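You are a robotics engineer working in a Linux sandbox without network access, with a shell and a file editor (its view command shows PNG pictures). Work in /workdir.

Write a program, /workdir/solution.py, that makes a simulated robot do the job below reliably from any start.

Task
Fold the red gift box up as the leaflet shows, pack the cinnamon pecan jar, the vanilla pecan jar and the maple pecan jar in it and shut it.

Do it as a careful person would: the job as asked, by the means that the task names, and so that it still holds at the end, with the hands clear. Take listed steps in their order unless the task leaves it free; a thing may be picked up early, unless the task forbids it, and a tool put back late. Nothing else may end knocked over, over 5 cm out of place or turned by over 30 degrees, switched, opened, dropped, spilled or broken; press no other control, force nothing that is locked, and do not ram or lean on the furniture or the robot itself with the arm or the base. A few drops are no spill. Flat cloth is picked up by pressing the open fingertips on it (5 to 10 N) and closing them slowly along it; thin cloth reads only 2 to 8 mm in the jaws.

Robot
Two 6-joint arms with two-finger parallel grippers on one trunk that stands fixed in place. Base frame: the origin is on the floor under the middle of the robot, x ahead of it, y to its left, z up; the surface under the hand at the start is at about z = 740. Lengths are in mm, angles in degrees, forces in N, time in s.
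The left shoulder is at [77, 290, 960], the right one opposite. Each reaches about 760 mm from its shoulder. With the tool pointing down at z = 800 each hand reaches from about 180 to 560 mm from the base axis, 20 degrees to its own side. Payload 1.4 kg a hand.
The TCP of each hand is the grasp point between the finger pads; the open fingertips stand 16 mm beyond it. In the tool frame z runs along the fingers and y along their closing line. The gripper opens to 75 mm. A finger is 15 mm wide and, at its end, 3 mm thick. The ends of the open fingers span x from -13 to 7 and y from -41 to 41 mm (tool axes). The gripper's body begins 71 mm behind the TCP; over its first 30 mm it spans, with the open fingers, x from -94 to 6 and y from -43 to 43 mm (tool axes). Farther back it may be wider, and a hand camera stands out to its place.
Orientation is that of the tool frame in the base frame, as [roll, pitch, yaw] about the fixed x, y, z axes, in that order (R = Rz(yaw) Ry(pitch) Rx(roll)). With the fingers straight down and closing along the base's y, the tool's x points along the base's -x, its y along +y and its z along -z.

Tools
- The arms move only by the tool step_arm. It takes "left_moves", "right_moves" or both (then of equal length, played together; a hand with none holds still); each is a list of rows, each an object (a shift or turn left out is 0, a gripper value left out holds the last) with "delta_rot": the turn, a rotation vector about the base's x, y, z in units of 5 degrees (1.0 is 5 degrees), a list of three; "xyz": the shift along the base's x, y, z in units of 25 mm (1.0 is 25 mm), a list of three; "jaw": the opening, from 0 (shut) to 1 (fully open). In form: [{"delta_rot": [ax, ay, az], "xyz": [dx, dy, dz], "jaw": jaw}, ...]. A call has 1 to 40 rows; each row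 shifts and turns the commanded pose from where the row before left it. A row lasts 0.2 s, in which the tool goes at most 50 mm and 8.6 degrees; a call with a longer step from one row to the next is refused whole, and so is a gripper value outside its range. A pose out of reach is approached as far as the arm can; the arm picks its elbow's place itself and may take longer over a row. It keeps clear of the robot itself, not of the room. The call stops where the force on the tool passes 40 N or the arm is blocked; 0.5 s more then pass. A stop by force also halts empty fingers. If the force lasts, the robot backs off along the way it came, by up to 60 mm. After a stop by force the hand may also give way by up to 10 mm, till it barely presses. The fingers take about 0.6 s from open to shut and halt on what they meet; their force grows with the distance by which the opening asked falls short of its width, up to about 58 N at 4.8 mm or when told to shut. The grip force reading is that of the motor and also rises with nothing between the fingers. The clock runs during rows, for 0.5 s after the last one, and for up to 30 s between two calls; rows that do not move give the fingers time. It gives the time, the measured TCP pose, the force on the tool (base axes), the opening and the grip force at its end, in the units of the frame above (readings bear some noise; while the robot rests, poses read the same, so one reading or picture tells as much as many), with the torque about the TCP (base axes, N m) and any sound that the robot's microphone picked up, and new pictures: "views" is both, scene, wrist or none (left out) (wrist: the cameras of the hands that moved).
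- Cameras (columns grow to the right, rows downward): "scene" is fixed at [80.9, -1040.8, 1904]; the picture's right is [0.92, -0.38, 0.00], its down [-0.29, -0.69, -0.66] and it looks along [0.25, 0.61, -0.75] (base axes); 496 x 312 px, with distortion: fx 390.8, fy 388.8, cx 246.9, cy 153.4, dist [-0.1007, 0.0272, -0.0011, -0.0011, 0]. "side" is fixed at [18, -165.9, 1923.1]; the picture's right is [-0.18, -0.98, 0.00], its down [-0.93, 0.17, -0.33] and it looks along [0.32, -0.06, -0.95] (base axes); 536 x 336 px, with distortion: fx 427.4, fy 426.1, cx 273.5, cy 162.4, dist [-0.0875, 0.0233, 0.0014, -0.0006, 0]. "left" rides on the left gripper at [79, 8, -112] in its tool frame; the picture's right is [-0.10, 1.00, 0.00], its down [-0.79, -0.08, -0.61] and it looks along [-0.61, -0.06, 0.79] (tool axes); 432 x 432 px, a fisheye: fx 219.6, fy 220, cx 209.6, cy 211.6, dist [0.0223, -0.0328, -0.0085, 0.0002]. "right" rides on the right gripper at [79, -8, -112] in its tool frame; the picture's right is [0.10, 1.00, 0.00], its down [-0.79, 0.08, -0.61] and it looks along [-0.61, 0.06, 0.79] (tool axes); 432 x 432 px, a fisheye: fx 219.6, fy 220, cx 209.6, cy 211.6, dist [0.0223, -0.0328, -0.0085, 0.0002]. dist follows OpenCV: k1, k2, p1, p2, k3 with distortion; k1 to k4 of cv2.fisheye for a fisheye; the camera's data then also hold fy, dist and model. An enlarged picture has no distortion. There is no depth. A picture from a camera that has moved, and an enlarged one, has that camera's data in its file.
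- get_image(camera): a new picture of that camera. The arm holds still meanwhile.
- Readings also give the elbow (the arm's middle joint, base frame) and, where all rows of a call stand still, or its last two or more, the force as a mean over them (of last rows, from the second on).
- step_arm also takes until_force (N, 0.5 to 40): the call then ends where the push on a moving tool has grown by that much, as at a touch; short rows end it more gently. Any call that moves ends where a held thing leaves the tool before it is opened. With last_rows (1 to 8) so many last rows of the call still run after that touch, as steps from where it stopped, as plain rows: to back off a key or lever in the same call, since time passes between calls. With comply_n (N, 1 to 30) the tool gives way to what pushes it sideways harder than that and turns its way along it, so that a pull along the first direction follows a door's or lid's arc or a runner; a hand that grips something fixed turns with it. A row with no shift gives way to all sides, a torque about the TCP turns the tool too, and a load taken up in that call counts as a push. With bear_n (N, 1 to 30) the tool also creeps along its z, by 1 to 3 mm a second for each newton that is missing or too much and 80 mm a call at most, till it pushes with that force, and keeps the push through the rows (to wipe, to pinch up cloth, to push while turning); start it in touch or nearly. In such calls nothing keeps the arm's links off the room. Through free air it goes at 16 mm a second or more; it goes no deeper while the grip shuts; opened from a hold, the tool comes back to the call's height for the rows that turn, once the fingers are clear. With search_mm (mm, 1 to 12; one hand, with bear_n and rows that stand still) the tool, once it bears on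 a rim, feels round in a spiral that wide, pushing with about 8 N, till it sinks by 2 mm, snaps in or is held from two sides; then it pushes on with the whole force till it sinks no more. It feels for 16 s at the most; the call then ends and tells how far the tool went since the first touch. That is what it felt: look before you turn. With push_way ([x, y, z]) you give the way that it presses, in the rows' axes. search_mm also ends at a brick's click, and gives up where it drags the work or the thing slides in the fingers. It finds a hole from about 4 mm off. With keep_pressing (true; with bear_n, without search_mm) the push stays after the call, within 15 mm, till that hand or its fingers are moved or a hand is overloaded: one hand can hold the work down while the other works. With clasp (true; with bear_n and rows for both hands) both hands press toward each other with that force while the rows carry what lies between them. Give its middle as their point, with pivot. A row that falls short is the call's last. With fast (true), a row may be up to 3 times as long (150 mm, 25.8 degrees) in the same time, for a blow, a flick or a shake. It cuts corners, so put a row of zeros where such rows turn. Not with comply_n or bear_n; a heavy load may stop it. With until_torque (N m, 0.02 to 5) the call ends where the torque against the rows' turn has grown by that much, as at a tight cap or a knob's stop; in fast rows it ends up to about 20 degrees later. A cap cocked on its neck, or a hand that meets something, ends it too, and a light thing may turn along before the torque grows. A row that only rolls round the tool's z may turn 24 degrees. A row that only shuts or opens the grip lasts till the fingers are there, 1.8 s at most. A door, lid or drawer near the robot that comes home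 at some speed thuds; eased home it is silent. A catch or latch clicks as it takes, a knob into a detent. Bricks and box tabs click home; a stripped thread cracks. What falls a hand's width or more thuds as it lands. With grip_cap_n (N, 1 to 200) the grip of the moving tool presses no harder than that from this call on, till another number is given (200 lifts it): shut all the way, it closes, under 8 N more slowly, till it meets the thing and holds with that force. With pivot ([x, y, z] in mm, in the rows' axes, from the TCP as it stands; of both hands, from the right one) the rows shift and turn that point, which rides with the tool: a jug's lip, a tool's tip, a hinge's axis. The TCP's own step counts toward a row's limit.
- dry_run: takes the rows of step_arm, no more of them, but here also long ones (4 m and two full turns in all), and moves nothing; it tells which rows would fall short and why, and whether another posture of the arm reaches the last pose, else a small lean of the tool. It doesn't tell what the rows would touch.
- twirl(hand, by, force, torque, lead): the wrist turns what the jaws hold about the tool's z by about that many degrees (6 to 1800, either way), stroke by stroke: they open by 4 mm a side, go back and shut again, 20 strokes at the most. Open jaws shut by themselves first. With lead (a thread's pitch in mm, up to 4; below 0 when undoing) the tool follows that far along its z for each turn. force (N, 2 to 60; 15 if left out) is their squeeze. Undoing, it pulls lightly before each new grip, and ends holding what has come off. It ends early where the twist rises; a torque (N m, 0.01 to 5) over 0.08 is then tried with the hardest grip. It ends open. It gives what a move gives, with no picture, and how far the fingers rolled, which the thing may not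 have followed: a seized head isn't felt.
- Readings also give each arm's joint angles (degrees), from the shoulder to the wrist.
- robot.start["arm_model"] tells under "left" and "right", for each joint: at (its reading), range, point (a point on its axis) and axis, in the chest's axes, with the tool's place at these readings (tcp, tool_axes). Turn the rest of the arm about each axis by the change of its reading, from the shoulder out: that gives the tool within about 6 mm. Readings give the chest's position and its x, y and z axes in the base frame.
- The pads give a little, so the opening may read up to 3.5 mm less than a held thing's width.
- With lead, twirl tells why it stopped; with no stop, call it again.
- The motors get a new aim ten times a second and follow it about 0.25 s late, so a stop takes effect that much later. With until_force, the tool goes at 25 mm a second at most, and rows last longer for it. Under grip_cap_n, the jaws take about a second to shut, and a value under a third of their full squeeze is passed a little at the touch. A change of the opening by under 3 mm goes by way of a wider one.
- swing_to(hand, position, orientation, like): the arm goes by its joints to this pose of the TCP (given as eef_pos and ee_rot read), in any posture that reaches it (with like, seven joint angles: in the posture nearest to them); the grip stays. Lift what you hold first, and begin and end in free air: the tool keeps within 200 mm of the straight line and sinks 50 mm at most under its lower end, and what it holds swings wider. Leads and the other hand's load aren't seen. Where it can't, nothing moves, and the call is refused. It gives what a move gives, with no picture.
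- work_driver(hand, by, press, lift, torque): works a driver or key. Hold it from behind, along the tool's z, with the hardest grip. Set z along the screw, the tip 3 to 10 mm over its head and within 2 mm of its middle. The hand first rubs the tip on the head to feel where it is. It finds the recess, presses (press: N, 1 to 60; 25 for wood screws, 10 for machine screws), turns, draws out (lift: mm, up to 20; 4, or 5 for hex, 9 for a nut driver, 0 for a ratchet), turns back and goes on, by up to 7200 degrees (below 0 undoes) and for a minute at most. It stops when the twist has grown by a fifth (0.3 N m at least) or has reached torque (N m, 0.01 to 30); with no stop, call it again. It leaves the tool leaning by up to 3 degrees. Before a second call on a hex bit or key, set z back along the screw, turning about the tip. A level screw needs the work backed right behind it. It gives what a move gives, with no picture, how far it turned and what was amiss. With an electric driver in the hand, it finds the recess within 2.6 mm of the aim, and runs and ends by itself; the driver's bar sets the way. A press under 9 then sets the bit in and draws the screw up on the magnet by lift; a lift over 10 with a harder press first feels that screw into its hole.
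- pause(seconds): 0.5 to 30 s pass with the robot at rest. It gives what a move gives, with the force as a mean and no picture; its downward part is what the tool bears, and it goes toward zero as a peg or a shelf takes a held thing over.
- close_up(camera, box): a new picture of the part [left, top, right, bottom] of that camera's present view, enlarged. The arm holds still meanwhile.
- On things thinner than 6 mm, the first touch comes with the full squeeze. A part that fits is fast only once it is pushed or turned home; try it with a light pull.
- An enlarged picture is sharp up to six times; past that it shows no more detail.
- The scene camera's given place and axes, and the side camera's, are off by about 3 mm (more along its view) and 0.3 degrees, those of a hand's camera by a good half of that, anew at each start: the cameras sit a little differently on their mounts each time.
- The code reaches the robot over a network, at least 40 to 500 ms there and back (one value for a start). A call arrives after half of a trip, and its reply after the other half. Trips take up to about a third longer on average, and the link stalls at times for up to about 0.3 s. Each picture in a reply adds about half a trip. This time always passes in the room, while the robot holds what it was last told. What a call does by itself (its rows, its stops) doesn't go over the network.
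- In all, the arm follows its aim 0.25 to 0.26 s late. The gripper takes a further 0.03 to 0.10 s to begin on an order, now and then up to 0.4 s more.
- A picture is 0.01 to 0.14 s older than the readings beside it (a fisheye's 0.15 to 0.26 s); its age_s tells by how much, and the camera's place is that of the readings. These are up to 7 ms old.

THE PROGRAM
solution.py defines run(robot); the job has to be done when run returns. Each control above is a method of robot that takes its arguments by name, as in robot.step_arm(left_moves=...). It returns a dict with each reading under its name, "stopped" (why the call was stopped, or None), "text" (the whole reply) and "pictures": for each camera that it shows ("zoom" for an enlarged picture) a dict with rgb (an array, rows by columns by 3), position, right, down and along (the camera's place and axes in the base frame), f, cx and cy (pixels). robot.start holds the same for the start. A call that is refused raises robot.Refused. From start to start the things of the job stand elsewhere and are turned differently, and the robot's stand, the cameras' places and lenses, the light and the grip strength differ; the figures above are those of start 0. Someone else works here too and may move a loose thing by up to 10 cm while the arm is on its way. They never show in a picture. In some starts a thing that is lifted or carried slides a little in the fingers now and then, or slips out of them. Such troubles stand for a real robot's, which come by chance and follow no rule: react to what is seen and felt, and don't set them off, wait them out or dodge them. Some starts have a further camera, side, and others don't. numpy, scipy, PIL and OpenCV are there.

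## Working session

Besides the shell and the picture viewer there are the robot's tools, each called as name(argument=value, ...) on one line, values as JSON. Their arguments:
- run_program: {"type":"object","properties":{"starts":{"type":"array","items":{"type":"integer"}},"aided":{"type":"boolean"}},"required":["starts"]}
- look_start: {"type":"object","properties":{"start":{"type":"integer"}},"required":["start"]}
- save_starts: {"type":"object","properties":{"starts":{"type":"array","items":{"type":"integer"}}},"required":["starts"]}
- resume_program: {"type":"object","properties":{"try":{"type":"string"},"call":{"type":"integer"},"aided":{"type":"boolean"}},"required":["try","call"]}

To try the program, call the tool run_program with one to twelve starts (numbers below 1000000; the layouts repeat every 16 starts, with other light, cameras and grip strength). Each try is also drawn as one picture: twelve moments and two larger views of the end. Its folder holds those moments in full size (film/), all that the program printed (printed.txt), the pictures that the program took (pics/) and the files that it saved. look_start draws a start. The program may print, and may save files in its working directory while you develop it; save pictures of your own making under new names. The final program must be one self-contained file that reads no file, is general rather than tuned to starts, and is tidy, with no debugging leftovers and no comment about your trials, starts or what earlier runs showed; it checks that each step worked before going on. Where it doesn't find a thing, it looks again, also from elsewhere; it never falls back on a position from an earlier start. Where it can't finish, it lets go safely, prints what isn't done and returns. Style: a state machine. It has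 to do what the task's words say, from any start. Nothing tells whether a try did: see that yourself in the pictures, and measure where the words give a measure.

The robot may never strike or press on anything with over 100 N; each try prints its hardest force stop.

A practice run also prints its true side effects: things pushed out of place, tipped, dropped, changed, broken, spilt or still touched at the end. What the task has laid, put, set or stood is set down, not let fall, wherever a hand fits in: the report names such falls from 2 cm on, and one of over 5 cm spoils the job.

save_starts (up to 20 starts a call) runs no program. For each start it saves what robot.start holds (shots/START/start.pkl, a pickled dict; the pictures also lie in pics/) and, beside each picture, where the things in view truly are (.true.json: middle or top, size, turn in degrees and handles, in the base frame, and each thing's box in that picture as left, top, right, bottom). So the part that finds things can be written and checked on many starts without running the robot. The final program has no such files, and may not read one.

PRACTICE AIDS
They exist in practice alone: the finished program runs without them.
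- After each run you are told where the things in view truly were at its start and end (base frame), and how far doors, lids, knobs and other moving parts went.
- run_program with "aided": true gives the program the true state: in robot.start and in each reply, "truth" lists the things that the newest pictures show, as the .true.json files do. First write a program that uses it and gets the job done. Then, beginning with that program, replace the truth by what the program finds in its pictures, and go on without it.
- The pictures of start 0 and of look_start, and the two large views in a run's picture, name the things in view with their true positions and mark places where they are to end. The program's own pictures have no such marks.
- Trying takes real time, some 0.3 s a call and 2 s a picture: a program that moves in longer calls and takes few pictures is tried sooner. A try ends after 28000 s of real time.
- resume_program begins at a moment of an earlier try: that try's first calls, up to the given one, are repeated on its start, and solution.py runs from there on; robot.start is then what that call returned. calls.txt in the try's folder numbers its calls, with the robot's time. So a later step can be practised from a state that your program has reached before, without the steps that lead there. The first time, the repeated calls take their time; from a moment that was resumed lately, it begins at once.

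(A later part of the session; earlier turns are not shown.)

```bash
cd /workdir && cat src/d_table.py dev/hooks.py dev/dog.py sum.sh last.sh dev/ed.py; cat dev/fake.py
```

```text
# ---------------------------------------------------------------- seeing the jars and the table

JARS = ('cinnamon', 'vanilla', 'maple')
JAR_RADIUS, JAR_HEIGHT, LID_HEIGHT, LABEL_RADIUS = 24, 43, 11, 18
WAYS = np.array([cos_sin(angle) for angle in range(0, 360, 24)])
Lid = namedtuple('Lid', 'jar spot score')


def grid(low, high, cell, height):
    """Points that cover a rectangle at a height over the table."""
    x, y = np.meshgrid(np.arange(low[0], high[0], cell), np.arange(low[1], high[1], cell), indexing='ij')
    return np.stack([x, y, np.full(x.shape, TABLE + height)], -1).astype(float)


def name_lid(view, middle):
    """The jar whose lid the view shows at that point, by the colour round its pale label, or None."""
    def ring(image, radius):
        return sample(image, view.project(middle + radius * np.c_[WAYS, np.zeros(len(WAYS))])[None])[0]

    label, rim = ring(view.rgb, LABEL_RADIUS - 3.5), ring(view.rgb, JAR_RADIUS - 3)
    paper = np.median(label, 0)
    even = np.sort(label.min(1))[3] > 0.78 * paper.min() and np.sort(ring(view.rgb, 8)[:, 1])[9] > 0.8 * paper[1]
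    standing = ring((view.table | view.card).astype('f4'), JAR_RADIUS + 9).mean() > 0.25
    if not (even and standing and paper.min() > max(0.62 * paper.max(), 0.8 * view.table_pallor)):
        return None
    red, green, blue = np.median(rim, 0) / paper
    if red < 0.85 * green:
        return 'maple'
    if blue < 0.82 * green:
        return 'cinnamon' if green > 0.5 else None
    return 'vanilla' if green > 0.75 and paper.min() > view.table_pallor else None


def shows_nuts(view, middle):
    """Whether there is brown under the lid at that point."""
    flank = middle + 16 * unit((view.position - middle) * (1, 1, 0))
    red, green, blue = sample(view.rgb, view.project([flank - np.outer((22, 27, 32), UP)]))[0].T
    return bool(((green < 125) & (red > 1.1 * green) & (red < 1.9 * green)).any())


def find_lids(view, low=(130, -640), high=(800, 640), height=JAR_HEIGHT, cell=2.0):
    """The jar lids within a rectangle: pale discs in a yellow, white or green rim."""
    points = grid(low, high, cell, height)
    top, skirt = (cv2.blur(sample(view.rgb, view.project(points - drop * UP)).min(-1), (2, 2))
                  for drop in (0, LID_HEIGHT))

    def ring(pale, radius):
        return np.array([np.roll(pale, tuple(np.round(-way * radius / cell).astype(int)), (0, 1)) for way in WAYS])

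    lids, to_camera = [], unit(view.position - points)
    near_side = np.einsum('wk,xyk->wxy', WAYS, to_camera[..., :2]) > 0
    for radius, near in ((LABEL_RADIUS, top), (JAR_RADIUS, skirt)):
        inner = np.maximum(ring(top, radius - 3.5), ring(top, radius - 2))
        outer = np.where(near_side, ring(near, radius + 3), ring(top, radius + 3))
        contrast = np.sort((inner - outer) / (inner + 40), 0)[2] * (to_camera[..., 2] > 0.45)
        count, labels = cv2.connectedComponents((contrast > 0.06).astype(np.uint8))
        for label in range(1, count):
            weights = contrast[labels == label]
            middle = np.average(points[labels == label], 0, weights ** 2) - vec(cell, cell, 0) / 2
            jar = name_lid(view, middle)
            if jar and len(weights) > 2 and (jar == 'vanilla') == (radius == JAR_RADIUS):
                lids.append(Lid(jar, middle[:2], weights.max() * (1 if shows_nuts(view, middle) else 0.3)))
    return lids


def find_jars(views):
    """For each jar that the views show, the spot on which they agree best."""
    lids = [lid for view in views for lid in find_lids(view) if lid.score > 0.06]
    spots = {}
    for jar in ('maple', 'cinnamon', 'vanilla'):
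        own = [lid for lid in lids
               if lid.jar == jar and all(np.linalg.norm(lid.spot - spot) > 35 for spot in spots.values())]
        groups = [[other for other in own if np.linalg.norm(other.spot - lid.spot) < 25] for lid in own]
        if groups:
            best = max(groups, key=lambda group: sum(lid.score ** 2 for lid in group))
            spots[jar] = np.average([lid.spot for lid in best], 0, [lid.score ** 2 for lid in best])
    return spots


class TableMap:
    """The table top and the things on it, other than the blank and the jars."""
    LOW, HIGH, CELL = vec(100, -700), vec(860, 700), 4

    def __init__(self, views, box, jars):
        points = grid(self.LOW, self.HIGH, self.CELL, 0)
        self.spots = points[..., :2]
        votes = sum(sample((view.table - 0.3 * view.lit).astype('f4'), view.project(points))
                    * unit(points - view.position)[..., 2] ** 2 for view in views)
        bare = cv2.medianBlur((votes > 0.05).astype(np.uint8), 5)
        blank = np.zeros_like(bare)
        for polygon in np.split(self.cells(outline_of(box)[:, :2])[:, ::-1].astype('i4'), EDGE_SPLITS):
            cv2.fillPoly(blank, [polygon], 1)
        blank = cv2.dilate(blank, np.ones((5, 5), np.uint8))
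        _, parts = cv2.connectedComponents(cv2.morphologyEx(bare | blank, cv2.MORPH_OPEN, np.ones((5, 5), np.uint8)))
        joined = parts == parts[tuple(self.cells(box.pose[:2]))]
        top = cv2.fillConvexPoly(np.zeros_like(bare), cv2.convexHull(cv2.findNonZero(bare * joined)), 1)
        self.inland = self.distances(top)
        things = (self.inland > 12) & (bare == 0) & (blank == 0)
        for spot in jars.values():
            things &= np.linalg.norm(self.spots - spot, axis=-1) > JAR_RADIUS + 16
        things = cv2.morphologyEx(things.astype(np.uint8), cv2.MORPH_OPEN, np.ones((6, 6), np.uint8))
        self.free = self.distances(1 - things)
        self.front = self.spots[top.sum(1) > 0.6 * top.sum(1).max(), 0, 0].min()

    def distances(self, mask):
        return cv2.distanceTransform(mask, cv2.DIST_L2, 5).clip(max=1000) * self.CELL

    def cells(self, spots):
        return np.clip(np.round((spots - self.LOW) / self.CELL), 0, np.array(self.spots.shape[:2]) - 1).astype(int)

    def clearance(self, spots, jars=()):
        """How far each spot is from the nearest thing, counting jars at the given spots."""
        cells = self.cells(spots)
        return np.min([self.free[cells[..., 0], cells[..., 1]]]
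                      + [np.linalg.norm(spots - jar, axis=-1) - JAR_RADIUS for jar in jars], 0)



# ---- dev hooks
import pickle, time, os, traceback, builtins
np.set_printoptions(precision=1, suppress=True, linewidth=200)
LOG = open('log.txt', 'w'); G = type('G', (), {})
def note(*a): LOG.write('  ' + ' '.join(str(np.round(x, 1)) if isinstance(x, (list, np.ndarray)) else str(x) for x in a) + '\n'); LOG.flush()
def print(*a): note('!!', ' '.join(map(str, a))[:130])
NAMES = {'front wall': 'front', 'back wall': 'back', 'lid': 'lid', 'tuck flap': 'flap'}
for _a, _b in (('left', 'L'), ('right', 'R')):
    NAMES.update({_a + ' ' + k: v + _b for k, v in {'outer wall': 'outer', 'wall top': 'top', 'inner wall': 'inner', 'front ear': 'front_ear', 'back ear': 'back_ear', 'lid wing': 'wing'}.items()})
def ints(v): return ','.join('%d' % round(x) for x in v)
def short(k): return k.replace('front_ear', 'fe').replace('back_ear', 'be')
class Spy:
    def __init__(s, robot): s._r = robot; s.start = robot.start; s.Refused = robot.Refused; s.n = 0; s.T = {}; s.t = 0; s.note(robot.start)
    def note(s, r):
        s.t = r.get('time') or s.t
        for t in r.get('truth') or []: s.T[t['name']] = t
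        for line in (r.get('text') or '').split('\n'):
            if 'heard' in line or line and not line.startswith(('taken', 'time', 'left_', 'right_', 'chest', 'left joints', 'right joints', 'truth', 'stops so far')) and 'picture' not in line[:40] and 'times; it has' not in line: note(' >', s.n, line.replace('out of reach, approached as far as the arm can', 'OOR').split(' (the readings')[0][:150])
    def __getattr__(s, k):
        def f(**kw):
            if k == 'step_arm': s.T = {}
            r = getattr(s._r, k)(**kw); s.n += 1; s.note(r); return r
        return f
    def angles(s): return {NAMES[k[13:]]: t['now'] for k, t in s.T.items() if k[13:] in NAMES}
    def pose(s):
        t = s.T.get('red gift box'); return t and vec(t['centre'][0], t['centre'][1], wrap(t['yaw'] + 90), t['tilt'])
def slim(v): return dict(rgb=cv2.imencode('.png', v.rgb.astype('u1'))[1], position=v.position, right=v.axes[:, 0], down=v.axes[:, 1], along=v.axes[:, 2], f=v.focal[0], fy=v.focal[1], cx=v.centre[0], cy=v.centre[1], model='fisheye' if v.fisheye else 'x', dist=v.distortion)
def shot(tag, v, box=None):
    im = v.rgb.astype('u1')[..., ::-1].copy()
    if box is not None:
        for u in v.project(outline_of(box)): cv2.circle(im, (int(round(u[0])), int(round(u[1]))), 0, (255, 255, 0))
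    cv2.imwrite('%04d_%s.jpg' % (G.spy.n, tag.replace(' ', '-')), im)
def seen(rig, hands, views, prior, fit, good, slide, loose):
    sp = G.spy; A = sp.angles(); p = sp.pose(); b = fit.box
    for t in 'LR':
        if 'inner' + t in A: A['inner' + t] += A.pop('top' + t, b['top' + t]) - b['top' + t]
    an = ' '.join('%s=%d%s' % (short(k), round(b[k]), '/%d' % round(A[k]) if k in A else '') for k in CREASES if k in loose or k in A and abs(A[k] - b[k]) > 5)
    hs = ' '.join('%s%d/%.2f%s' % (h.tag, n, overlap([v], b), '(%s)' % ints(h.learnt[:3]) if g else 'BAD') for h, n, v, g in zip(hands, fit.hits, fit.views, good))
    note(sp.n, 'look' if slide else 'aim', ints(b.pose) if slide else '', '' if p is None else 'err %s%s' % (ints(wrap(b.pose - p[:3])), ' tilt %d' % p[3] if p[3] > 1.5 else ''), hs, an)
    pickle.dump(([slim(v) for v in views], prior.pose, prior.angles, slide, list(loose), p, A), open('%04d_fit.pkl' % sp.n, 'wb'))
    for h, v in zip(hands, fit.views): shot(('look' if slide else 'aim') + h.tag, v, b)
def tell(hands, tag, camera=None):
    rig = G.job.rig; box = rig.box; o = ''
    for h in rig.hands if hands is rig else hands:
        p, R = h.pose(); p = p + R @ TIP
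        o += ' | %s %s e %s F %s o%.1f' % (h.tag, ints(box.local(p)), ints((p - h.goal.position - h.goal.axes @ TIP) @ box.axes), ints(h.force @ box.axes), h.opening)
    if camera: shot(tag, rig.view(camera)); o += ' ' + ' '.join('%s=%d' % (k, v) for k, v in G.spy.angles().items() if k in ('lid', 'flap', 'back'))
    note(G.spy.n, tag + o)
def snap(tag, at=(0, 0, 40), size=110):
    sp = G.spy; rig = G.job.rig
    if not SAVED: return
    for c in ('scene', 'side'):
        try:
            v = View(sp.get_image(camera=c)['pictures'][c]) if c not in G.cams else G.cams[c]; G.cams[c] = v
            p = rig.box.world(at); u = v.project(p); r = size * v.focal[0] / np.linalg.norm(p - v.position)
            shot(tag + '_' + c, View(sp.close_up(camera=c, box=[int(x) for x in (*(u - r), *(u + r))])['pictures']['zoom']))
        except Exception as e: pass
    for h in rig.hands: shot(tag + '_' + h.tag, rig.view(h))
    tell(rig, tag); p = sp.pose(); note('   true', '' if p is None else ints(p), ' '.join('%s=%d' % (short(k), round(v)) for k, v in sorted(sp.angles().items())))
G.cams = {}
def true_jar(jar):
    t = G.spy.T.get(jar + ' pecan jar'); return ints(t['centre']) if t else '?'
def seen_jar(rig, jar, view, spot, lids):
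    note(G.spy.n, jar, 'at', ints(spot), 'true', true_jar(jar), 'seen', ' '.join('%s %s %.2f' % (l.jar, ints(l.spot), l.score) for l in lids)); shot('jar', view); pickle.dump((slim(view), spot), open('%04d_jar.pkl' % G.spy.n, 'wb'))
def surveyed(job, views):
    note(G.spy.n, 'jars', ' '.join('%s %s (%s)' % (j, ints(s), true_jar(j)) for j, s in job.jars.items())); pickle.dump([slim(v) for v in views], open('%04d_survey.pkl' % G.spy.n, 'wb'))
def mapped(job, views):
    pickle.dump(([slim(v) for v in views], job.rig.box.pose, job.jars), open('map.pkl', 'wb'))
    t = job.table; im = np.dstack([t.inland > 0, (t.inland > 0) & (t.free > 0), (t.inland > 0) & (t.free > 0)]).astype('u1') * 200
    for b, c in ((job.rig.box, (0, 0, 255)), (Box(*job.work.pose), (0, 128, 0))): im[tuple(t.cells(outline_of(b)[:, :2]).T)] = c
    for s in job.jars.values(): cv2.circle(im, tuple(int(v) for v in t.cells(s)[::-1]), 6, (0, 128, 255))
    cv2.imwrite('map.png', im[::-1, ::-1]); note('work', job.work.pose, 'front', t.front)
class Stop(BaseException): pass
def enter(job, state, troubled):
    LOG.write('# %d %s t=%d real=%d\n' % (G.spy.n, state, G.spy.t, time.time() - G.t0)); LOG.flush()
    job.rig.robot = None; pickle.dump((job, state, troubled, G.spy.n), open('s%d.pkl' % G.spy.n, 'wb')); job.rig.robot = G.spy
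    if troubled:
        G.troubles += 1
        for h in job.rig.hands: shot('trouble' + h.tag, job.rig.view(h))
        shot('trouble', View(G.spy.get_image(camera='scene')['pictures']['scene'])); tell(job.rig, 'trouble')
    if state == UNTIL or G.troubles > TROUBLES: raise Stop
def run(robot):
    _dog.start(); import sys, types; _m = types.ModuleType('x'); _m.__dict__.update(globals()); sys.modules['<run_path>'] = sys.modules['sol'] = _m
    sp = G.spy = Spy(robot); G.t0 = time.time(); G.troubles = 0; state = 'find_blank'; troubled = False
    if SAVED:
        job, state, troubled, sp.n = pickle.load(open('/workdir/runs/%s.pkl' % SAVED, 'rb')); job.rig.robot = sp; job.rig.take(sp.pause(seconds=.5)); job.visits.clear()
    else: job = Job(sp); job.rig.fixed_cameras = ['scene']
    G.job = job
    try:
        if troubled: job.recover(state)
        state = job.run(state)
    except Stop: state = 'stopped'
    except Exception: note(traceback.format_exc()); state = 'crashed'
    LOG.write('# END %s t=%d real=%d cpu=%d\n' % (state, sp.t, time.time() - G.t0, time.process_time())); LOG.flush()
import threading as _th, os as _os
def _bark():
    open('WATCHDOG', 'w').write('fired'); _os._exit(3)
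_dog = _th.Timer(LIMIT, _bark); _dog.daemon = True
import sys as _sys
__name__ = 'sol'
class _Mod:
    def __getattr__(s, k):
        try: return globals()[k]
        except KeyError: raise AttributeError(k)
_sys.modules['sol'] = _Mod()
#!/bin/bash
cd /workdir; date; n=${1:-$(ls runs | tail -1 | cut -c1-3)}
for d in $(ls -d runs/${n}_start* | sort -V); do echo "== $d: $(grep '^# [0-9]' $d/log.txt | awk '{print $3}' | uniq -c | awk '{printf "%s*%s ", $2, $1}' | sed 's/\*1 / /g; s/find_blank map_table //') $(grep '^# END' $d/log.txt)"; grep -A1 -E '!!|Error' $d/log.txt | grep -v '^--' | cut -c1-130 | sed 's/ (the readings.*//' | paste - - | sed 's/ t=.*//'; done
#!/bin/bash
cd /workdir; date; n=$(ls runs | tail -1 | cut -c1-3)
for d in runs/${n}_start${1:-*}; do echo "=== $d"; cat $d/log.txt | cut -c1-${2:-190}; done
def sub(f,a,b,n=1):
    import glob
    f=glob.glob('/workdir/src/%s*.py'%f)[0] if '/' not in f else f
    s=open(f).read(); assert s.count(a)==n,(f,a,s.count(a)); open(f,'w').write(s.replace(a,b))
# offline kinematic check: python3 dev/fake.py [x y yaw]  (runs solution.py with a fake robot)
import sys, pickle, os
os.chdir('/workdir/tmp'); FAKE = True
exec(open('/workdir/solution.py').read())
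from scipy.spatial import cKDTree
import builtins
def print(*a): builtins.print(*a)
def _box(lo, hi, g=9):
    ax = [np.linspace(a, b, max(2, int((b - a) / g) + 1)) for a, b in zip(lo, hi)]; P = np.stack(np.meshgrid(*ax), -1).reshape(-1, 3)
    return P[((P == lo) | (P == hi)).any(1)]
OUT = np.array([(6.5,16),(-7,16),(-38.5,-21),(-54.5,-37),(-70.5,-46),(-91.5,-52),(-91.5,-62),(6.5,-62)], float)
_f = np.concatenate([np.linspace(a, b, int(np.linalg.norm(b - a) / 3) + 2) for a, b in zip(OUT, np.roll(OUT, -1, 0))] + [np.array([(x, z) for x in range(-90, 6, 7) for z in range(-60, 16, 7) if cv2.pointPolygonTest(OUT.astype('f4'), (x, z), False) > 0])])
def cloud(name, w):
    t = np.interp(-_f[:, 1], (-16, 12, 54), (3, 8.5, 25)); sg = 1 if name == 'left' else -1
    parts = {'finger': np.concatenate([np.c_[_f[:, 0], s * (w / 2 + k * t), _f[:, 1]] for s in (1, -1) for k in (0, 1)]),
      'body': np.r_[_box(V(-94, -48, -85), V(6, 48, -62)), _box(V(-92, -w / 2 - 25, -72), V(6, w / 2 + 25, -60))],
      'motor': np.array([(-44 + r * np.cos(a), r * np.sin(a), z) for z in range(-270, -80, 10) for r in [32 if z > -170 else 45] for a in np.arange(0, 6.28, .3)]),
      'camera': np.r_[np.linspace((-14, 0, -105), (80, 8 * sg, -118), 14), _box(V(72, 8 * sg - 14, -140), V(104, 8 * sg + 14, -106))]}
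    return np.concatenate(list(parts.values())), np.concatenate([[k] * len(v) for k, v in parts.items()])
class Fake:
    Refused = RuntimeError
    def __init__(s):
        s.start = pickle.load(open('/workdir/shots/9/start.pkl', 'rb')); s.r = {k: v for k, v in s.start.items() if k not in ('pictures', 'truth')}; s.r['text'] = ''
        s.arm = {h: Arm(s.start['arm_model'][h], s.start['chest position']) for h in HANDS}; s.p = {h: read_pose(s.r, h) for h in HANDS}
        s.q = {h: s.arm[h].at.copy() for h in HANDS}; s.w = dict.fromkeys(HANDS, 75.); s.t = 0; s.box = None; s.worst = {}
    def note(s, k, d, what):
        if d < s.worst.get(k, (1e9,))[0]: s.worst[k] = (round(float(d)), what)
    def clouds(s):
        C = {}
        for h in HANDS:
            P, lab = cloud(h, s.w[h]); C[h] = (P @ s.p[h][1].T + s.p[h][0], lab, P)
        return C
    def check(s):
        C = s.clouds(); L = {}
        for h in HANDS:
            P, lab, T = C[h]; m = T[:, 2] < -5; k = np.argmin(P[m, 2]); s.note('table', P[m, 2][k] - TABLE, h[0] + lab[m][k])
            d = np.hypot(np.maximum(P[:, 0] - 155, 0), np.maximum(np.abs(P[:, 2] - 812) - 23, 0)); s.note('beam', d.min(), h[0] + lab[d.argmin()])
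            J = s.arm[h].fk(s.q[h])[2]; L[h] = np.r_[np.linspace(J[2], J[3], 12), np.linspace(J[3], J[4], 4)]
            m = np.minimum(s.q[h] - s.arm[h].range[:, 0], s.arm[h].range[:, 1] - s.q[h]); s.note('joint', m.min(), h[0] + str(m.argmin()))
        d, i = cKDTree(C['left'][0]).query(C['right'][0]); k = d.argmin(); s.note('hands', d[k], C['left'][1][i[k]] + '/' + C['right'][1][k])
        s.note('hands', cKDTree(L['left']).query(L['right'])[0].min() - 90, 'arms')
        for a, b in (HANDS, HANDS[::-1]): s.note('hands', cKDTree(C[a][0]).query(L[b])[0].min() - 45, 'hand/arm')
    def card(s, box, skip=()):
        pl = box.placed(); out = []
        for h, (P, lab, T) in s.clouds().items():
            for i, n in enumerate(PANELS):
                if n in skip: continue
                q = (P - pl[1][i]) @ pl[0][i]; poly = np.array(PANELS[n][3], 'f4'); near = np.flatnonzero((np.abs(q[:, 2]) < 9) & (q[:, :2] > poly.min(0) - 9).all(1) & (q[:, :2] < poly.max(0) + 9).all(1))
                if not len(near): continue
                d = np.array([np.hypot(max(abs(q[k, 2]) - 1.5, 0), max(-cv2.pointPolygonTest(poly, (float(q[k, 0]), float(q[k, 1])), True), 0)) for k in near])
                if d.min() < 5: k = near[d < max(d.min() + .1, 2)]; out.append('%s:%s-%s %d z%d..%d' % (h[0], lab[near[d.argmin()]], n, d.min(), T[k, 2].min(), T[k, 2].max()))
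        return out
    def step_arm(s, left_moves=None, right_moves=None, **kw):
        M = {h: m for h, m in zip(HANDS, (left_moves, right_moves)) if m}
        for k in range(len(left_moves or right_moves)):
            for h, m in M.items():
                r = m[k]; s.p[h] = s.p[h][0] + 25 * np.array(r['xyz']), rv(5 * np.array(r['delta_rot'])) @ s.p[h][1]; s.w[h] = 75 * r['jaw']
                s.q[h], miss = s.arm[h].ik(*s.p[h], s.q[h])
                if np.linalg.norm(r['xyz']) > 2 or np.linalg.norm(r['delta_rot']) > 1.72: print('ROW TOO LONG')
            s.check(); s.t += .2
        for h, (P, _, _) in s.clouds().items():
            s.r[h + '_eef_pos'] = s.p[h][0]; s.r[h + '_ee_rot'] = Rot.from_matrix(s.p[h][1]).as_euler('xyz', degrees=True); s.r[h + '_opening'] = s.w[h]
            s.r[h + '_joint angles'] = np.insert(s.q[h], 2, 0); s.r[h + '_force'] = [0, 0, max(0, 744 - P[:, 2].min()) * 12]
        s.t += .8; s.r['time'] = s.t; return dict(s.r)
    def pause(s, seconds): return dict(s.r)
    def report(s, tag, box):
        lim = {'table': 6, 'beam': 25, 'joint': 8, 'hands': 25}
        print('%-14s t=%d' % (tag, s.t), ' '.join('%s=%d(%s)' % (k, *v) for k, v in s.worst.items() if v[0] < lim[k]), '|', ', '.join(s.card(box))); s.worst = {}
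fake = Fake(); POSE = [float(a) for a in sys.argv[1:4]] or [388, 30, 8]
def begin(robot, saved=None):
    rig = Rig(robot); rig.box = Box(*POSE); robot.box = lambda: rig.box; robot.angles = lambda: rig.box.ang; robot.n = 0; return rig
def snap(rig, tag, *a, expect={}, **k): rig.box.ang.update(expect); fake.report(tag, rig.box)
def tell(*a, **k): pass
keep = record = relook = tell
Hand.STIFF = Hand.STIFF * 1e6
Rig.land = lambda s, hands, drop, force: s.shift({h: -drop * UP for h in hands})
run(fake)
```

```bash
cd /workdir; wc -l dev/fold.py; grep -n "^def " dev/fold.py; ls runs | cut -c1-3 | uniq | tr '\n' ' '; nproc
```

```text
207 dev/fold.py
1:def cs(a): return np.cos(np.radians(a)), np.sin(np.radians(a))
2:def crease_moment(width, angle):
6:def hold(rig, h, x, y, height=40, **attitude):
22:def pry(rig, hinges, height=40):
36:def clamp(rig, hinges, height=40):
48:def swing(rig, c, *angles):
52:def let_go(rig, c, angle):
55:def push_over(rig, hinges, top, lean=70, height=85):
68:def drag(rig, target):
77:def twist_ears(rig, place, top):
91:def flap_point(outer, curl, reach, proud=0):
96:def raise_sides(rig):
106:def raise_back(rig, first, second):
116:def roll(rig, h, between=None):
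132:def crease_flap(rig, h, holder, top=110, rest=55):
147:def wings(rig, place):
160:def squeeze_wings(rig):
172:def tuck(rig, h, between=None):
195:def pack(rig, h, xy, slot, turn):
204:def carry(rig, hands, place):
002 003 004 005 006 007 008 009 010 011 012 013 014 015 016 017 018 019 020 021 022 023 024 025 026 027 028 029 030 031 032 033 034 035 036 037 038 039 040 041 042 043 044 045 046 047 048 049 050 051 052 053 054 055 056 057 058 059 060 061 062 064 065 066 067 068 069 070 071 072 2
```

```bash
cd /workdir && ls runs | tail -4; ./last.sh 9 220 | tail -50
```

```text
069_start9
070_start9
071_start9
072_start9
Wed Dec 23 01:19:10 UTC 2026
=== runs/072_start9
# 281 lock_sides t=462 real=1
  284 aim  err 5,-2,-1 R165/0.94(0,0,-2) L219/0.98(1,1,-2) 
  289 grip right back ear | R 98,-99,29 e 1,1,1 F 1,1,2 o2.0
  292 grip left back ear | L 58,100,51 e 1,0,2 F -2,1,0 o1.9
  298 look 421,2,-3 err 6,-4,1 L125/0.99(0,0,2) R276/0.95(3,1,1) 
  305 grip right ears | R 3,-99,18 e 1,1,4 F -4,-4,8 o2.2
  308 look 422,2,-2 err 6,-5,2 L166/0.99(0,0,-1) feL=90/84
  316 roll0 | L 20,226,73 e 0,0,0 F -2,-1,2 o0.0 | R 2,-98,18 e 1,1,4 F -2,-2,9 o2.1
     true 416,7,-4,0 back=91 beR=89 front=77 feR=89 innerL=18 innerR=16 outerL=33 outerR=38 topL=0 topR=-1 wingR=1
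  321 roll90 | L 24,80,64 e 4,1,6 F -3,3,4 o58.9 | R 2,-98,18 e 1,1,4 F -2,0,8 o2.1
     true 416,7,-4,0 beL=92 beR=89 feL=91 feR=89 innerL=62 innerR=16 outerL=90 outerR=38 topL=22 topR=-1 wingL=0
  326 roll180 | L 23,97,25 e 3,-2,3 F 1,1,3 o12.1 | R 2,-98,18 e 1,1,4 F -2,0,6 o2.1
     true 417,7,-4,0 beL=90 beR=89 feL=90 feR=88 innerL=124 innerR=16 outerL=90 outerR=38 topL=52 topR=-1 wingL=0
  327 press 22 clicks 0 | L 21,99,20 e 1,0,2 F -2,0,17 o11.1
  331 press | L 21,99,20 e 1,0,2 F -2,0,17 o11.1 | R 3,-98,18 e 2,1,4 F -1,-1,5 o2.2
     true 418,7,-4,0 beL=90 beR=89 feL=90 feR=88 innerL=123 innerR=16 outerL=90 outerR=38 topL=53 topR=-1 wingL=-1
  332 press 28 clicks 0 | L 20,99,18 e 0,-1,0 F 0,0,15 o11.0
  336 press | L 20,99,18 e 0,-1,0 F 0,0,15 o11.0 | R 3,-98,18 e 2,1,4 F -1,0,6 o2.2
     true 418,7,-4,0 beL=90 beR=89 feL=90 feR=88 innerL=123 innerR=16 outerL=90 outerR=38 topL=54 topR=-1 wingL=-2
  337 press 34 clicks 0 | L 19,99,15 e -1,-1,-2 F 4,-2,10 o10.6
  341 press | L 19,99,15 e -1,-1,-2 F 4,-2,10 o10.6 | R 3,-98,18 e 2,1,4 F -2,-1,7 o2.2
     true 418,7,-4,0 beL=90 beR=89 feL=90 feR=89 innerL=122 innerR=16 outerL=90 outerR=38 topL=55 topR=-1 wingL=-2
  342 press 40 clicks 0 | L 11,100,10 e -9,1,-8 F 4,-1,10 o11.0
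  346 press | L 11,100,10 e -9,1,-8 F 4,-1,10 o11.0 | R 3,-98,18 e 2,1,4 F -2,-1,4 o2.2
     true 416,7,-3,0 beL=90 beR=90 feL=90 feR=90 innerL=122 innerR=16 outerL=90 outerR=38 topL=55 topR=-1 wingL=-2
  347 press 46 clicks 0 | L 10,100,9 e -10,1,-9 F 7,-2,13 o10.5
  351 press | L 10,100,9 e -10,1,-9 F 7,-2,13 o10.5 | R 3,-98,18 e 2,1,4 F -2,0,6 o2.2
     true 416,7,-3,0 beL=90 beR=90 feL=90 feR=90 innerL=121 innerR=16 outerL=90 outerR=38 topL=57 topR=-1 wingL=-2
  358 look 289,219,-37 err 6,-2,-1 L179/0.98(-3,-4,2) R182/0.79(-1,4,0) back=42/43 outerL=76/50 innerL=74/101 feL=90/84 beL=91/80 outerR=16 innerR=14
# 358 lock_sides t=545 real=194
  miss right [251.1 121.5 876.8 -25.8 -33.6 -37.5  30.    0.    0.    0. ] [ 76.9  67.7  24.3  87.9 128.4 118. ]
  !! locking the side walls: the right hand cannot reach
# 358 lock_sides t=545 real=194
  361 trouble | L 129,30,228 e -1,-4,3 F -2,-1,-1 o74.9 | R 327,-226,228 e -4,2,3 F -2,-1,-1 o75.1
# END stopped t=545 real=200 cpu=2
```

```bash
cd /workdir && sed -n 91,131p dev/fold.py; grep -n "def run" -A40 runs/045_start9/solution.py | cut -c1-260; cat runs/045_start9/log.txt | cut -c1-260 | head -40
```

```text
def flap_point(outer, curl, reach, proud=0):
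    """The point of a side flap's inner wall at that reach, proud of its outer face."""
    ray = lambda a: V(0, *cs(a))
    return V(0, 103.2, 1.5) + 65 * ray(outer) + 6.9 * ray(outer + curl / 2) + reach * ray(outer + curl) + proud * ray(outer + curl - 90)

def raise_sides(rig):
    box = rig.box; hinges = [Hinge(rig, h, 'inner' + h.name[0].upper(), (0, 174), (0, 1), 64.2, 107) for h in rig.hands.values()]
    for _ in range(3):
        low = [c for c in hinges if c.angle < 12]
        if low: pry(rig, low, 90)
    keep(rig, 'sidepried'); clamp(rig, hinges)
    def g(c, outer, curl, jaw=0, off=0): return goal(box, c.hand, flap_point(outer, curl, c.reach + off), 90 - outer - curl, jaw=jaw)
    rig.go({c.hand: [g(c, a, max(55 - a, 4)) for a in range(0, 90, 8)] for c in hinges}); snap(rig, 'sides', expect=dict(outerL=88, outerR=88, topL=7, topR=7, innerL=7, innerR=7))
    rig.go({c.hand: [g(c, a, 8) for a in range(80, 45, -8)] + [g(c, 48, 8, 30)] * 3 + [g(c, 48, 8, 30, 35)] for c in hinges}); snap(rig, 'sidesfree', expect=dict(outerL=45, outerR=45))

def raise_back(rig, first, second):
    box = rig.box
    def g(h, wall, lean, jaw=0, off=0):
        return goal(box, h, V(56.5, 100, 0) + ry(-wall) @ V(40, 0, 28) + off * ry(-lean) @ UP, back=lean, jaw=jaw)
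    rig.travel({first: g(first, 0, 0, 30), second: g(second, 55, 18, 30, 50)}, 125)
    rig.go({first: [g(first, 0, 0)] + [g(first, a, a) for a in np.linspace(0, 57, 8)]}); snap(rig, 'back55', expect=dict(back=55))
    rig.go({second: [g(second, 55, 18, 30)]}); rig.go({second: [g(second, 55, 18)]})
    rig.go({first: [g(first, 57, 57, 30)] * 3 + [g(first, 57, 45, 30, 70)]})
    rig.go({second: [g(second, a, a - 37) for a in np.linspace(55, 89, 6)]}); snap(rig, 'back90', expect=dict(back=89))

def roll(rig, h, between=None):
    box = rig.box; k = h.name[0].upper(); outer0, curl0 = box.ang['outer' + k], box.ang['top' + k] + box.ang['inner' + k]
    def g(outer, curl, gap=0, jaw=None, down=0, press=0):
        lean = min(np.clip(105 - outer - curl, 30, 50), (180 - curl) / 2); p = flap_point(outer, curl, 45, 1.5 + 3 * (outer + curl < 150)) + V(20, gap, -down)
        w = np.clip((104.2 - p[1]) / cs(lean)[0], 8, 75) if curl > 85 else np.interp(outer + curl, (70, 140), (0, 60))
        return goal(box, h, p, lean, 43, jaw=w if jaw is None else jaw, on=(0, -w / 2, 16), push=-.55 * press * UP)
    def see(outer, curl): snap(rig, 'roll%s%d' % (k, curl), (0, 90 * h.side, 40), 70, ('scene' if h.side < 0 else 'side',), expect={'outer' + k: outer, 'top' + k: curl / 2, 'inner' + k: curl / 2})
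    rig.travel({h: g(outer0, curl0, 32)}, 135)
    rig.go({h: [g(a, c) for a, c in zip(np.linspace(outer0, 90, 7), np.interp(range(7), (0, 3, 6), (curl0, curl0 + 15, 70)))] + [g(90, 90)]})
    if between: between()
    rig.go({h: [g(90, c, press=3) for c in list(range(95, 141, 7)) + list(range(145, 181, 7))]}); see(90, 179)
    for press in (22, 28, 34):
        rig.go({h: [g(90, 180, down=4, press=press)]}, step=3); see(90, 180)
        if h.force[2] > 24: break
    rig.go({h: [g(90, 180, down=4, press=10)]})

394:def run(robot):
395-    rig = begin(robot, SAVED)
396-    try: trial(rig, rig.box, rig.hands['left'], rig.hands['right'])
397-    except Trouble as e: print('TROUBLE', e); snap(rig, 'trouble'); keep(rig, 'trouble')
398-def cs(a): return np.cos(np.radians(a)), np.sin(np.radians(a))
399-def crease_moment(width, angle):
400-    """N mm that a crease of this width takes at its first fold to that angle."""
401-    return 0.02 * width * min(angle, 5.7 + 0.43 * angle)
402-
403-def hold(rig, h, x, y, height=40, **attitude):
404-    rig.travel({h: goal(rig.box, h, (x, y, 13), **attitude)}, height); return rig.land([h], 10, 27)
405-
406-class Hinge:
407-    """A crease that lies on the table, as one hand works on it."""
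408-    def __init__(s, rig, hand, name, point, outward, length, width, aside=0):
409-        s.aside = aside; s.box, s.hand, s.name, s.point, s.out, s.length, s.width = rig.box, hand, name, V(*point, 1.5), V(*outward, 0), length, width
410-    @property
411-    def angle(s): return s.box.ang[s.name] + (s.box.ang['top' + s.name[-1]] if s.name.startswith('inner') else 0)
412-    def along(s, angle): c, n = cs(angle); return s.out * c + UP * n
413-    def goal(s, p, angle, jaw=0, across=0, push=(0, 0, 0)):
414-        """The fingertips at p from the crease, the tool in line with a panel at that angle; across picks a point toward the inner finger."""
415-        if s.out[0]: return goal(s.box, s.hand, s.point + p, s.aside, 90 - angle, -90, jaw, (0, across, 16), push)
416-        return goal(s.box, s.hand, s.point + p, 90 - angle, s.aside, 0, jaw, (0, -across, 16), push)
417-    def snap(s, rig, tag, angle): snap(rig, s.name + '_' + tag, s.point * (1, s.hand.side, 15), 100, expect={s.name: angle})
418-
419-def pry(rig, hinges, height=40):
420-    """Pinches flat panels between edge and crease and rocks them up."""
421-    hands = [c.hand for c in hinges]; wide = min(hinges[0].length + 11, 75); length = hinges[0].length
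422-    rig.travel({c.hand: c.goal(c.out * length / 2 + 10 * UP, 87.5, wide) for c in hinges}, height); relook(rig, hands); rig.settle(hands)
423-    above = {h: h.aim[0][2] for h in hands}; rig.land(hands, 10, 20); z = {h: h.aim[0][2] - above[h] + 11.5 for h in hands}
424-    def go(steps, **options):
425-        rig.go({c.hand: [c.goal((z[c.hand] + up) * UP - c.out * (gap - length) / 2, angle, gap if gap == wide else gap - 12, gap / 2, -press * UP) for angle, gap, press, up in steps] for c in hinges}, **options)
426-    for low, top, press in ((87.5, 118, 20), (89, 120, 14), (89, 120, 12)):
427-        go([(low, wide, press * .7, 0)] * 2 + [(low, length, press, 0)] * 5, grip_cap_n=12)
428-        go([(a, length, press, 0) for a in (89, 91, 93, 96, top)], turn=4); tell(rig, 'rocked', rig.box)
429-        go([(top, wide, 8, 0)] * 2)
430-    go([(100, wide, 0, 30)], grip_cap_n=200)
431-    for c in hinges: c.snap(rig, 'pried', 18)
432-
433-def clamp(rig, hinges, height=40):
434-    """Takes slightly raised panels by their edges and brings them up to 55 degrees."""
   > 270 stopped in row 13 (left hand): the held thing left the tool
   rollL179 | l 20,97,22 e 0,-2,0 F 0,-1,2 o9 | r 2,-98,14 e 0,2,0 F -1,0,1 o1
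# 272 rollL179 t 444.0 box 393 1 742 -2 0 bearL=90 bearR=89 fearL=90 fearR=89 innerL=121 innerR=13 outerL=90 outerR=39 topL=57
   > 273 stopped in row 2 (left hand): the held thing left the tool
   rollL180 | l 18,97,16 e -2,-2,-2 F 5,-2,11 o9 | r 4,-97,14 e 0,2,0 F 0,1,0 o1
# 275 rollL180 t 447.4 box 394 1 742 -2 0 bearL=89 bearR=89 fearL=89 fearR=89 innerL=107 innerR=13 outerL=89 outerR=39 topL=72
   rollL180 | l 15,100,14 e -5,0,-4 F 3,-3,12 o9 | r 3,-97,14 e 0,2,0 F 0,0,0 o1
# 277 rollL180 t 448.9 box 393 1 742 -2 0 bearL=89 bearR=89 fearL=89 fearR=89 innerL=106 innerR=13 outerL=89 outerR=39 topL=73
   rollL180 | l 14,100,12 e -6,0,-5 F 2,-1,16 o9 | r 4,-97,14 e 0,2,0 F 0,0,0 o1
# 279 rollL180 t 450.4 box 393 1 742 -2 0 bearL=89 bearR=89 fearL=89 fearR=89 innerL=100 innerR=13 outerL=89 outerR=39 topL=79
   > 280 heard: click, click
   rfree | l 19,97,17 e -1,-3,-1 F 2,-1,7 o9 | r -8,-93,97 e 8,7,3 F 1,-1,-2 o9
# 283 rfree t 455.1 box 393 1 742 -2 0 bearL=89 bearR=89 fearL=89 fearR=86 innerL=100 innerR=14 outerL=89 outerR=35 topL=80
   > 288 stopped in row 13 (right hand): the held thing left the tool
   rollR179 | l 20,97,18 e 0,-2,0 F 0,-1,0 o9 | r 19,-97,22 e -1,2,0 F 0,1,6 o9
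# 290 rollR179 t 469.8 box 393 2 741 -2 0 bearL=89 bearR=89 fearL=89 fearR=89 innerL=99 innerR=106 outerL=89 outerR=89 topL=80 topR=74
   > 291 heard: click, click
   rollR180 | l 20,96,18 e 0,-3,0 F 0,0,1 o9 | r 12,-99,14 e -8,1,-3 F 0,1,18 o9
# 292 rollR180 t 471.6 box 392 1 742 -2 0 back=83 bearL=89 bearR=89 fearL=89 fearR=89 innerL=99 innerR=99 outerL=89 outerR=89 topL=80 topR=81
   rollR180 | l 21,97,18 e 0,-3,0 F 0,0,1 o9 | r 10,-100,12 e -10,0,-6 F 1,2,17 o9
# 294 rollR180 t 473.1 box 392 1 741 -2 0 back=83 bearL=89 bearR=89 fearL=89 fearR=89 innerL=99 innerR=98 outerL=89 outerR=89 topL=80 topR=81
   rollR180 | l 21,97,18 e 0,-3,0 F -1,0,0 o9 | r 9,-100,11 e -11,-1,-6 F 3,3,21 o9
# 296 rollR180 t 474.6 box 392 1 741 -2 0 back=83 bearL=89 bearR=89 fearL=89 fearR=89 innerL=99 innerR=98 outerL=89 outerR=89 topL=80 topR=82
   open | l -68,223,138 e 12,-7,8 F -3,1,-1 o0 | r -82,-231,129 e -2,-1,-1 F -2,-1,0 o0
# 303 open t 484.0 box 437 -2 741 -1 0 bearL=89 fearL=89 fearR=89 innerL=100 innerR=98 outerL=89 outerR=89 topL=79 topR=81
KEEP open 303
   jar | l 83,239,13 e 1,0,0 F 0,0,2 o47 | r -84,-231,129 e -1,-1,-1 F -1,0,0 o0
   set | l 1,-66,20 e 6,-3,4 F -1,0,0 o47
   packed | l -4,-63,96 e 1,0,0 F 0,0,-2 o57
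# 316 packed t 505.1 box 304 -217 753 -6 11 back=83 bearL=89 bearR=89 front=87 innerR=98 topL=79 topR=81
   jar | l 262,461,13 e 2,0,0 F -1,0,3 o47
   > 322 left hand out of reach, approached as far as the arm can: row 17 (row 17: the arm would meet the other arm; short by 14.0 mm and 2.0 degrees)
TROUBLE out of reach
   trouble | l 34,67,92 e -10,-14,-3 F -1,0,-1 o47 | r 44,-10,129 e -3,-2,-1 F -1,0,2 o0
# 323 trouble t 518.9 box 300 -336 758 16 18 back=83 bearL=89 fearL=89 flap=-1 front=87 innerL=100 outerL=89 topL=79 topR=81 wingL=2
KEEP trouble 323
```

```bash
cd /workdir && ls runs/072_start9/*.jpg | tr '\n' ' ' | sed 's/runs.072_start9.//g'; cat dev/mont.py; python3 dev/mont.py 3 1.0 runs/072_start9/032[3-6]*.jpg runs/072_start9/032[89]*.jpg runs/072_start9/033[01]*.jpg
```

```text
0284_aimL.jpg 0284_aimR.jpg 0298_lookL.jpg 0298_lookR.jpg 0308_lookL.jpg 0312_roll0_scene.jpg 0314_roll0_side.jpg 0315_roll0_L.jpg 0316_roll0_R.jpg 0318_roll90_scene.jpg 0319_roll90_side.jpg 0320_roll90_L.jpg 0321_roll90_R.jpg 0323_roll180_scene.jpg 0324_roll180_side.jpg 0325_roll180_L.jpg 0326_roll180_R.jpg 0328_press_scene.jpg 0329_press_side.jpg 0330_press_L.jpg 0331_press_R.jpg 0333_press_scene.jpg 0334_press_side.jpg 0335_press_L.jpg 0336_press_R.jpg 0338_press_scene.jpg 0339_press_side.jpg 0340_press_L.jpg 0341_press_R.jpg 0343_press_scene.jpg 0344_press_side.jpg 0345_press_L.jpg 0346_press_R.jpg 0348_press_scene.jpg 0349_press_side.jpg 0350_press_L.jpg 0351_press_R.jpg 0358_lookL.jpg 0358_lookR.jpg 0359_troubleL.jpg 0360_troubleR.jpg 0361_trouble.jpg import sys,glob,cv2,numpy as np
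# usage: mont.py cols scale files...
cols=int(sys.argv[1]); sc=float(sys.argv[2]); fs=sys.argv[3:]
ims=[cv2.imread(f) for f in fs]
H=max(i.shape[0] for i in ims);W=max(i.shape[1] for i in ims)
out=np.zeros((H*((len(ims)+cols-1)//cols),W*cols,3),np.uint8)
for k,(i,f) in enumerate(zip(ims,fs)):
    cv2.putText(i,f.split('/')[-1][:-4],(3,16),0,0.55,(0,255,255),2)
    out[H*(k//cols):H*(k//cols)+i.shape[0],W*(k%cols):W*(k%cols)+i.shape[1]]=i
cv2.imwrite('/workdir/tmp/a.png',cv2.resize(out,None,fx=sc,fy=sc,interpolation=cv2.INTER_AREA if sc<1 else cv2.INTER_CUBIC))
```

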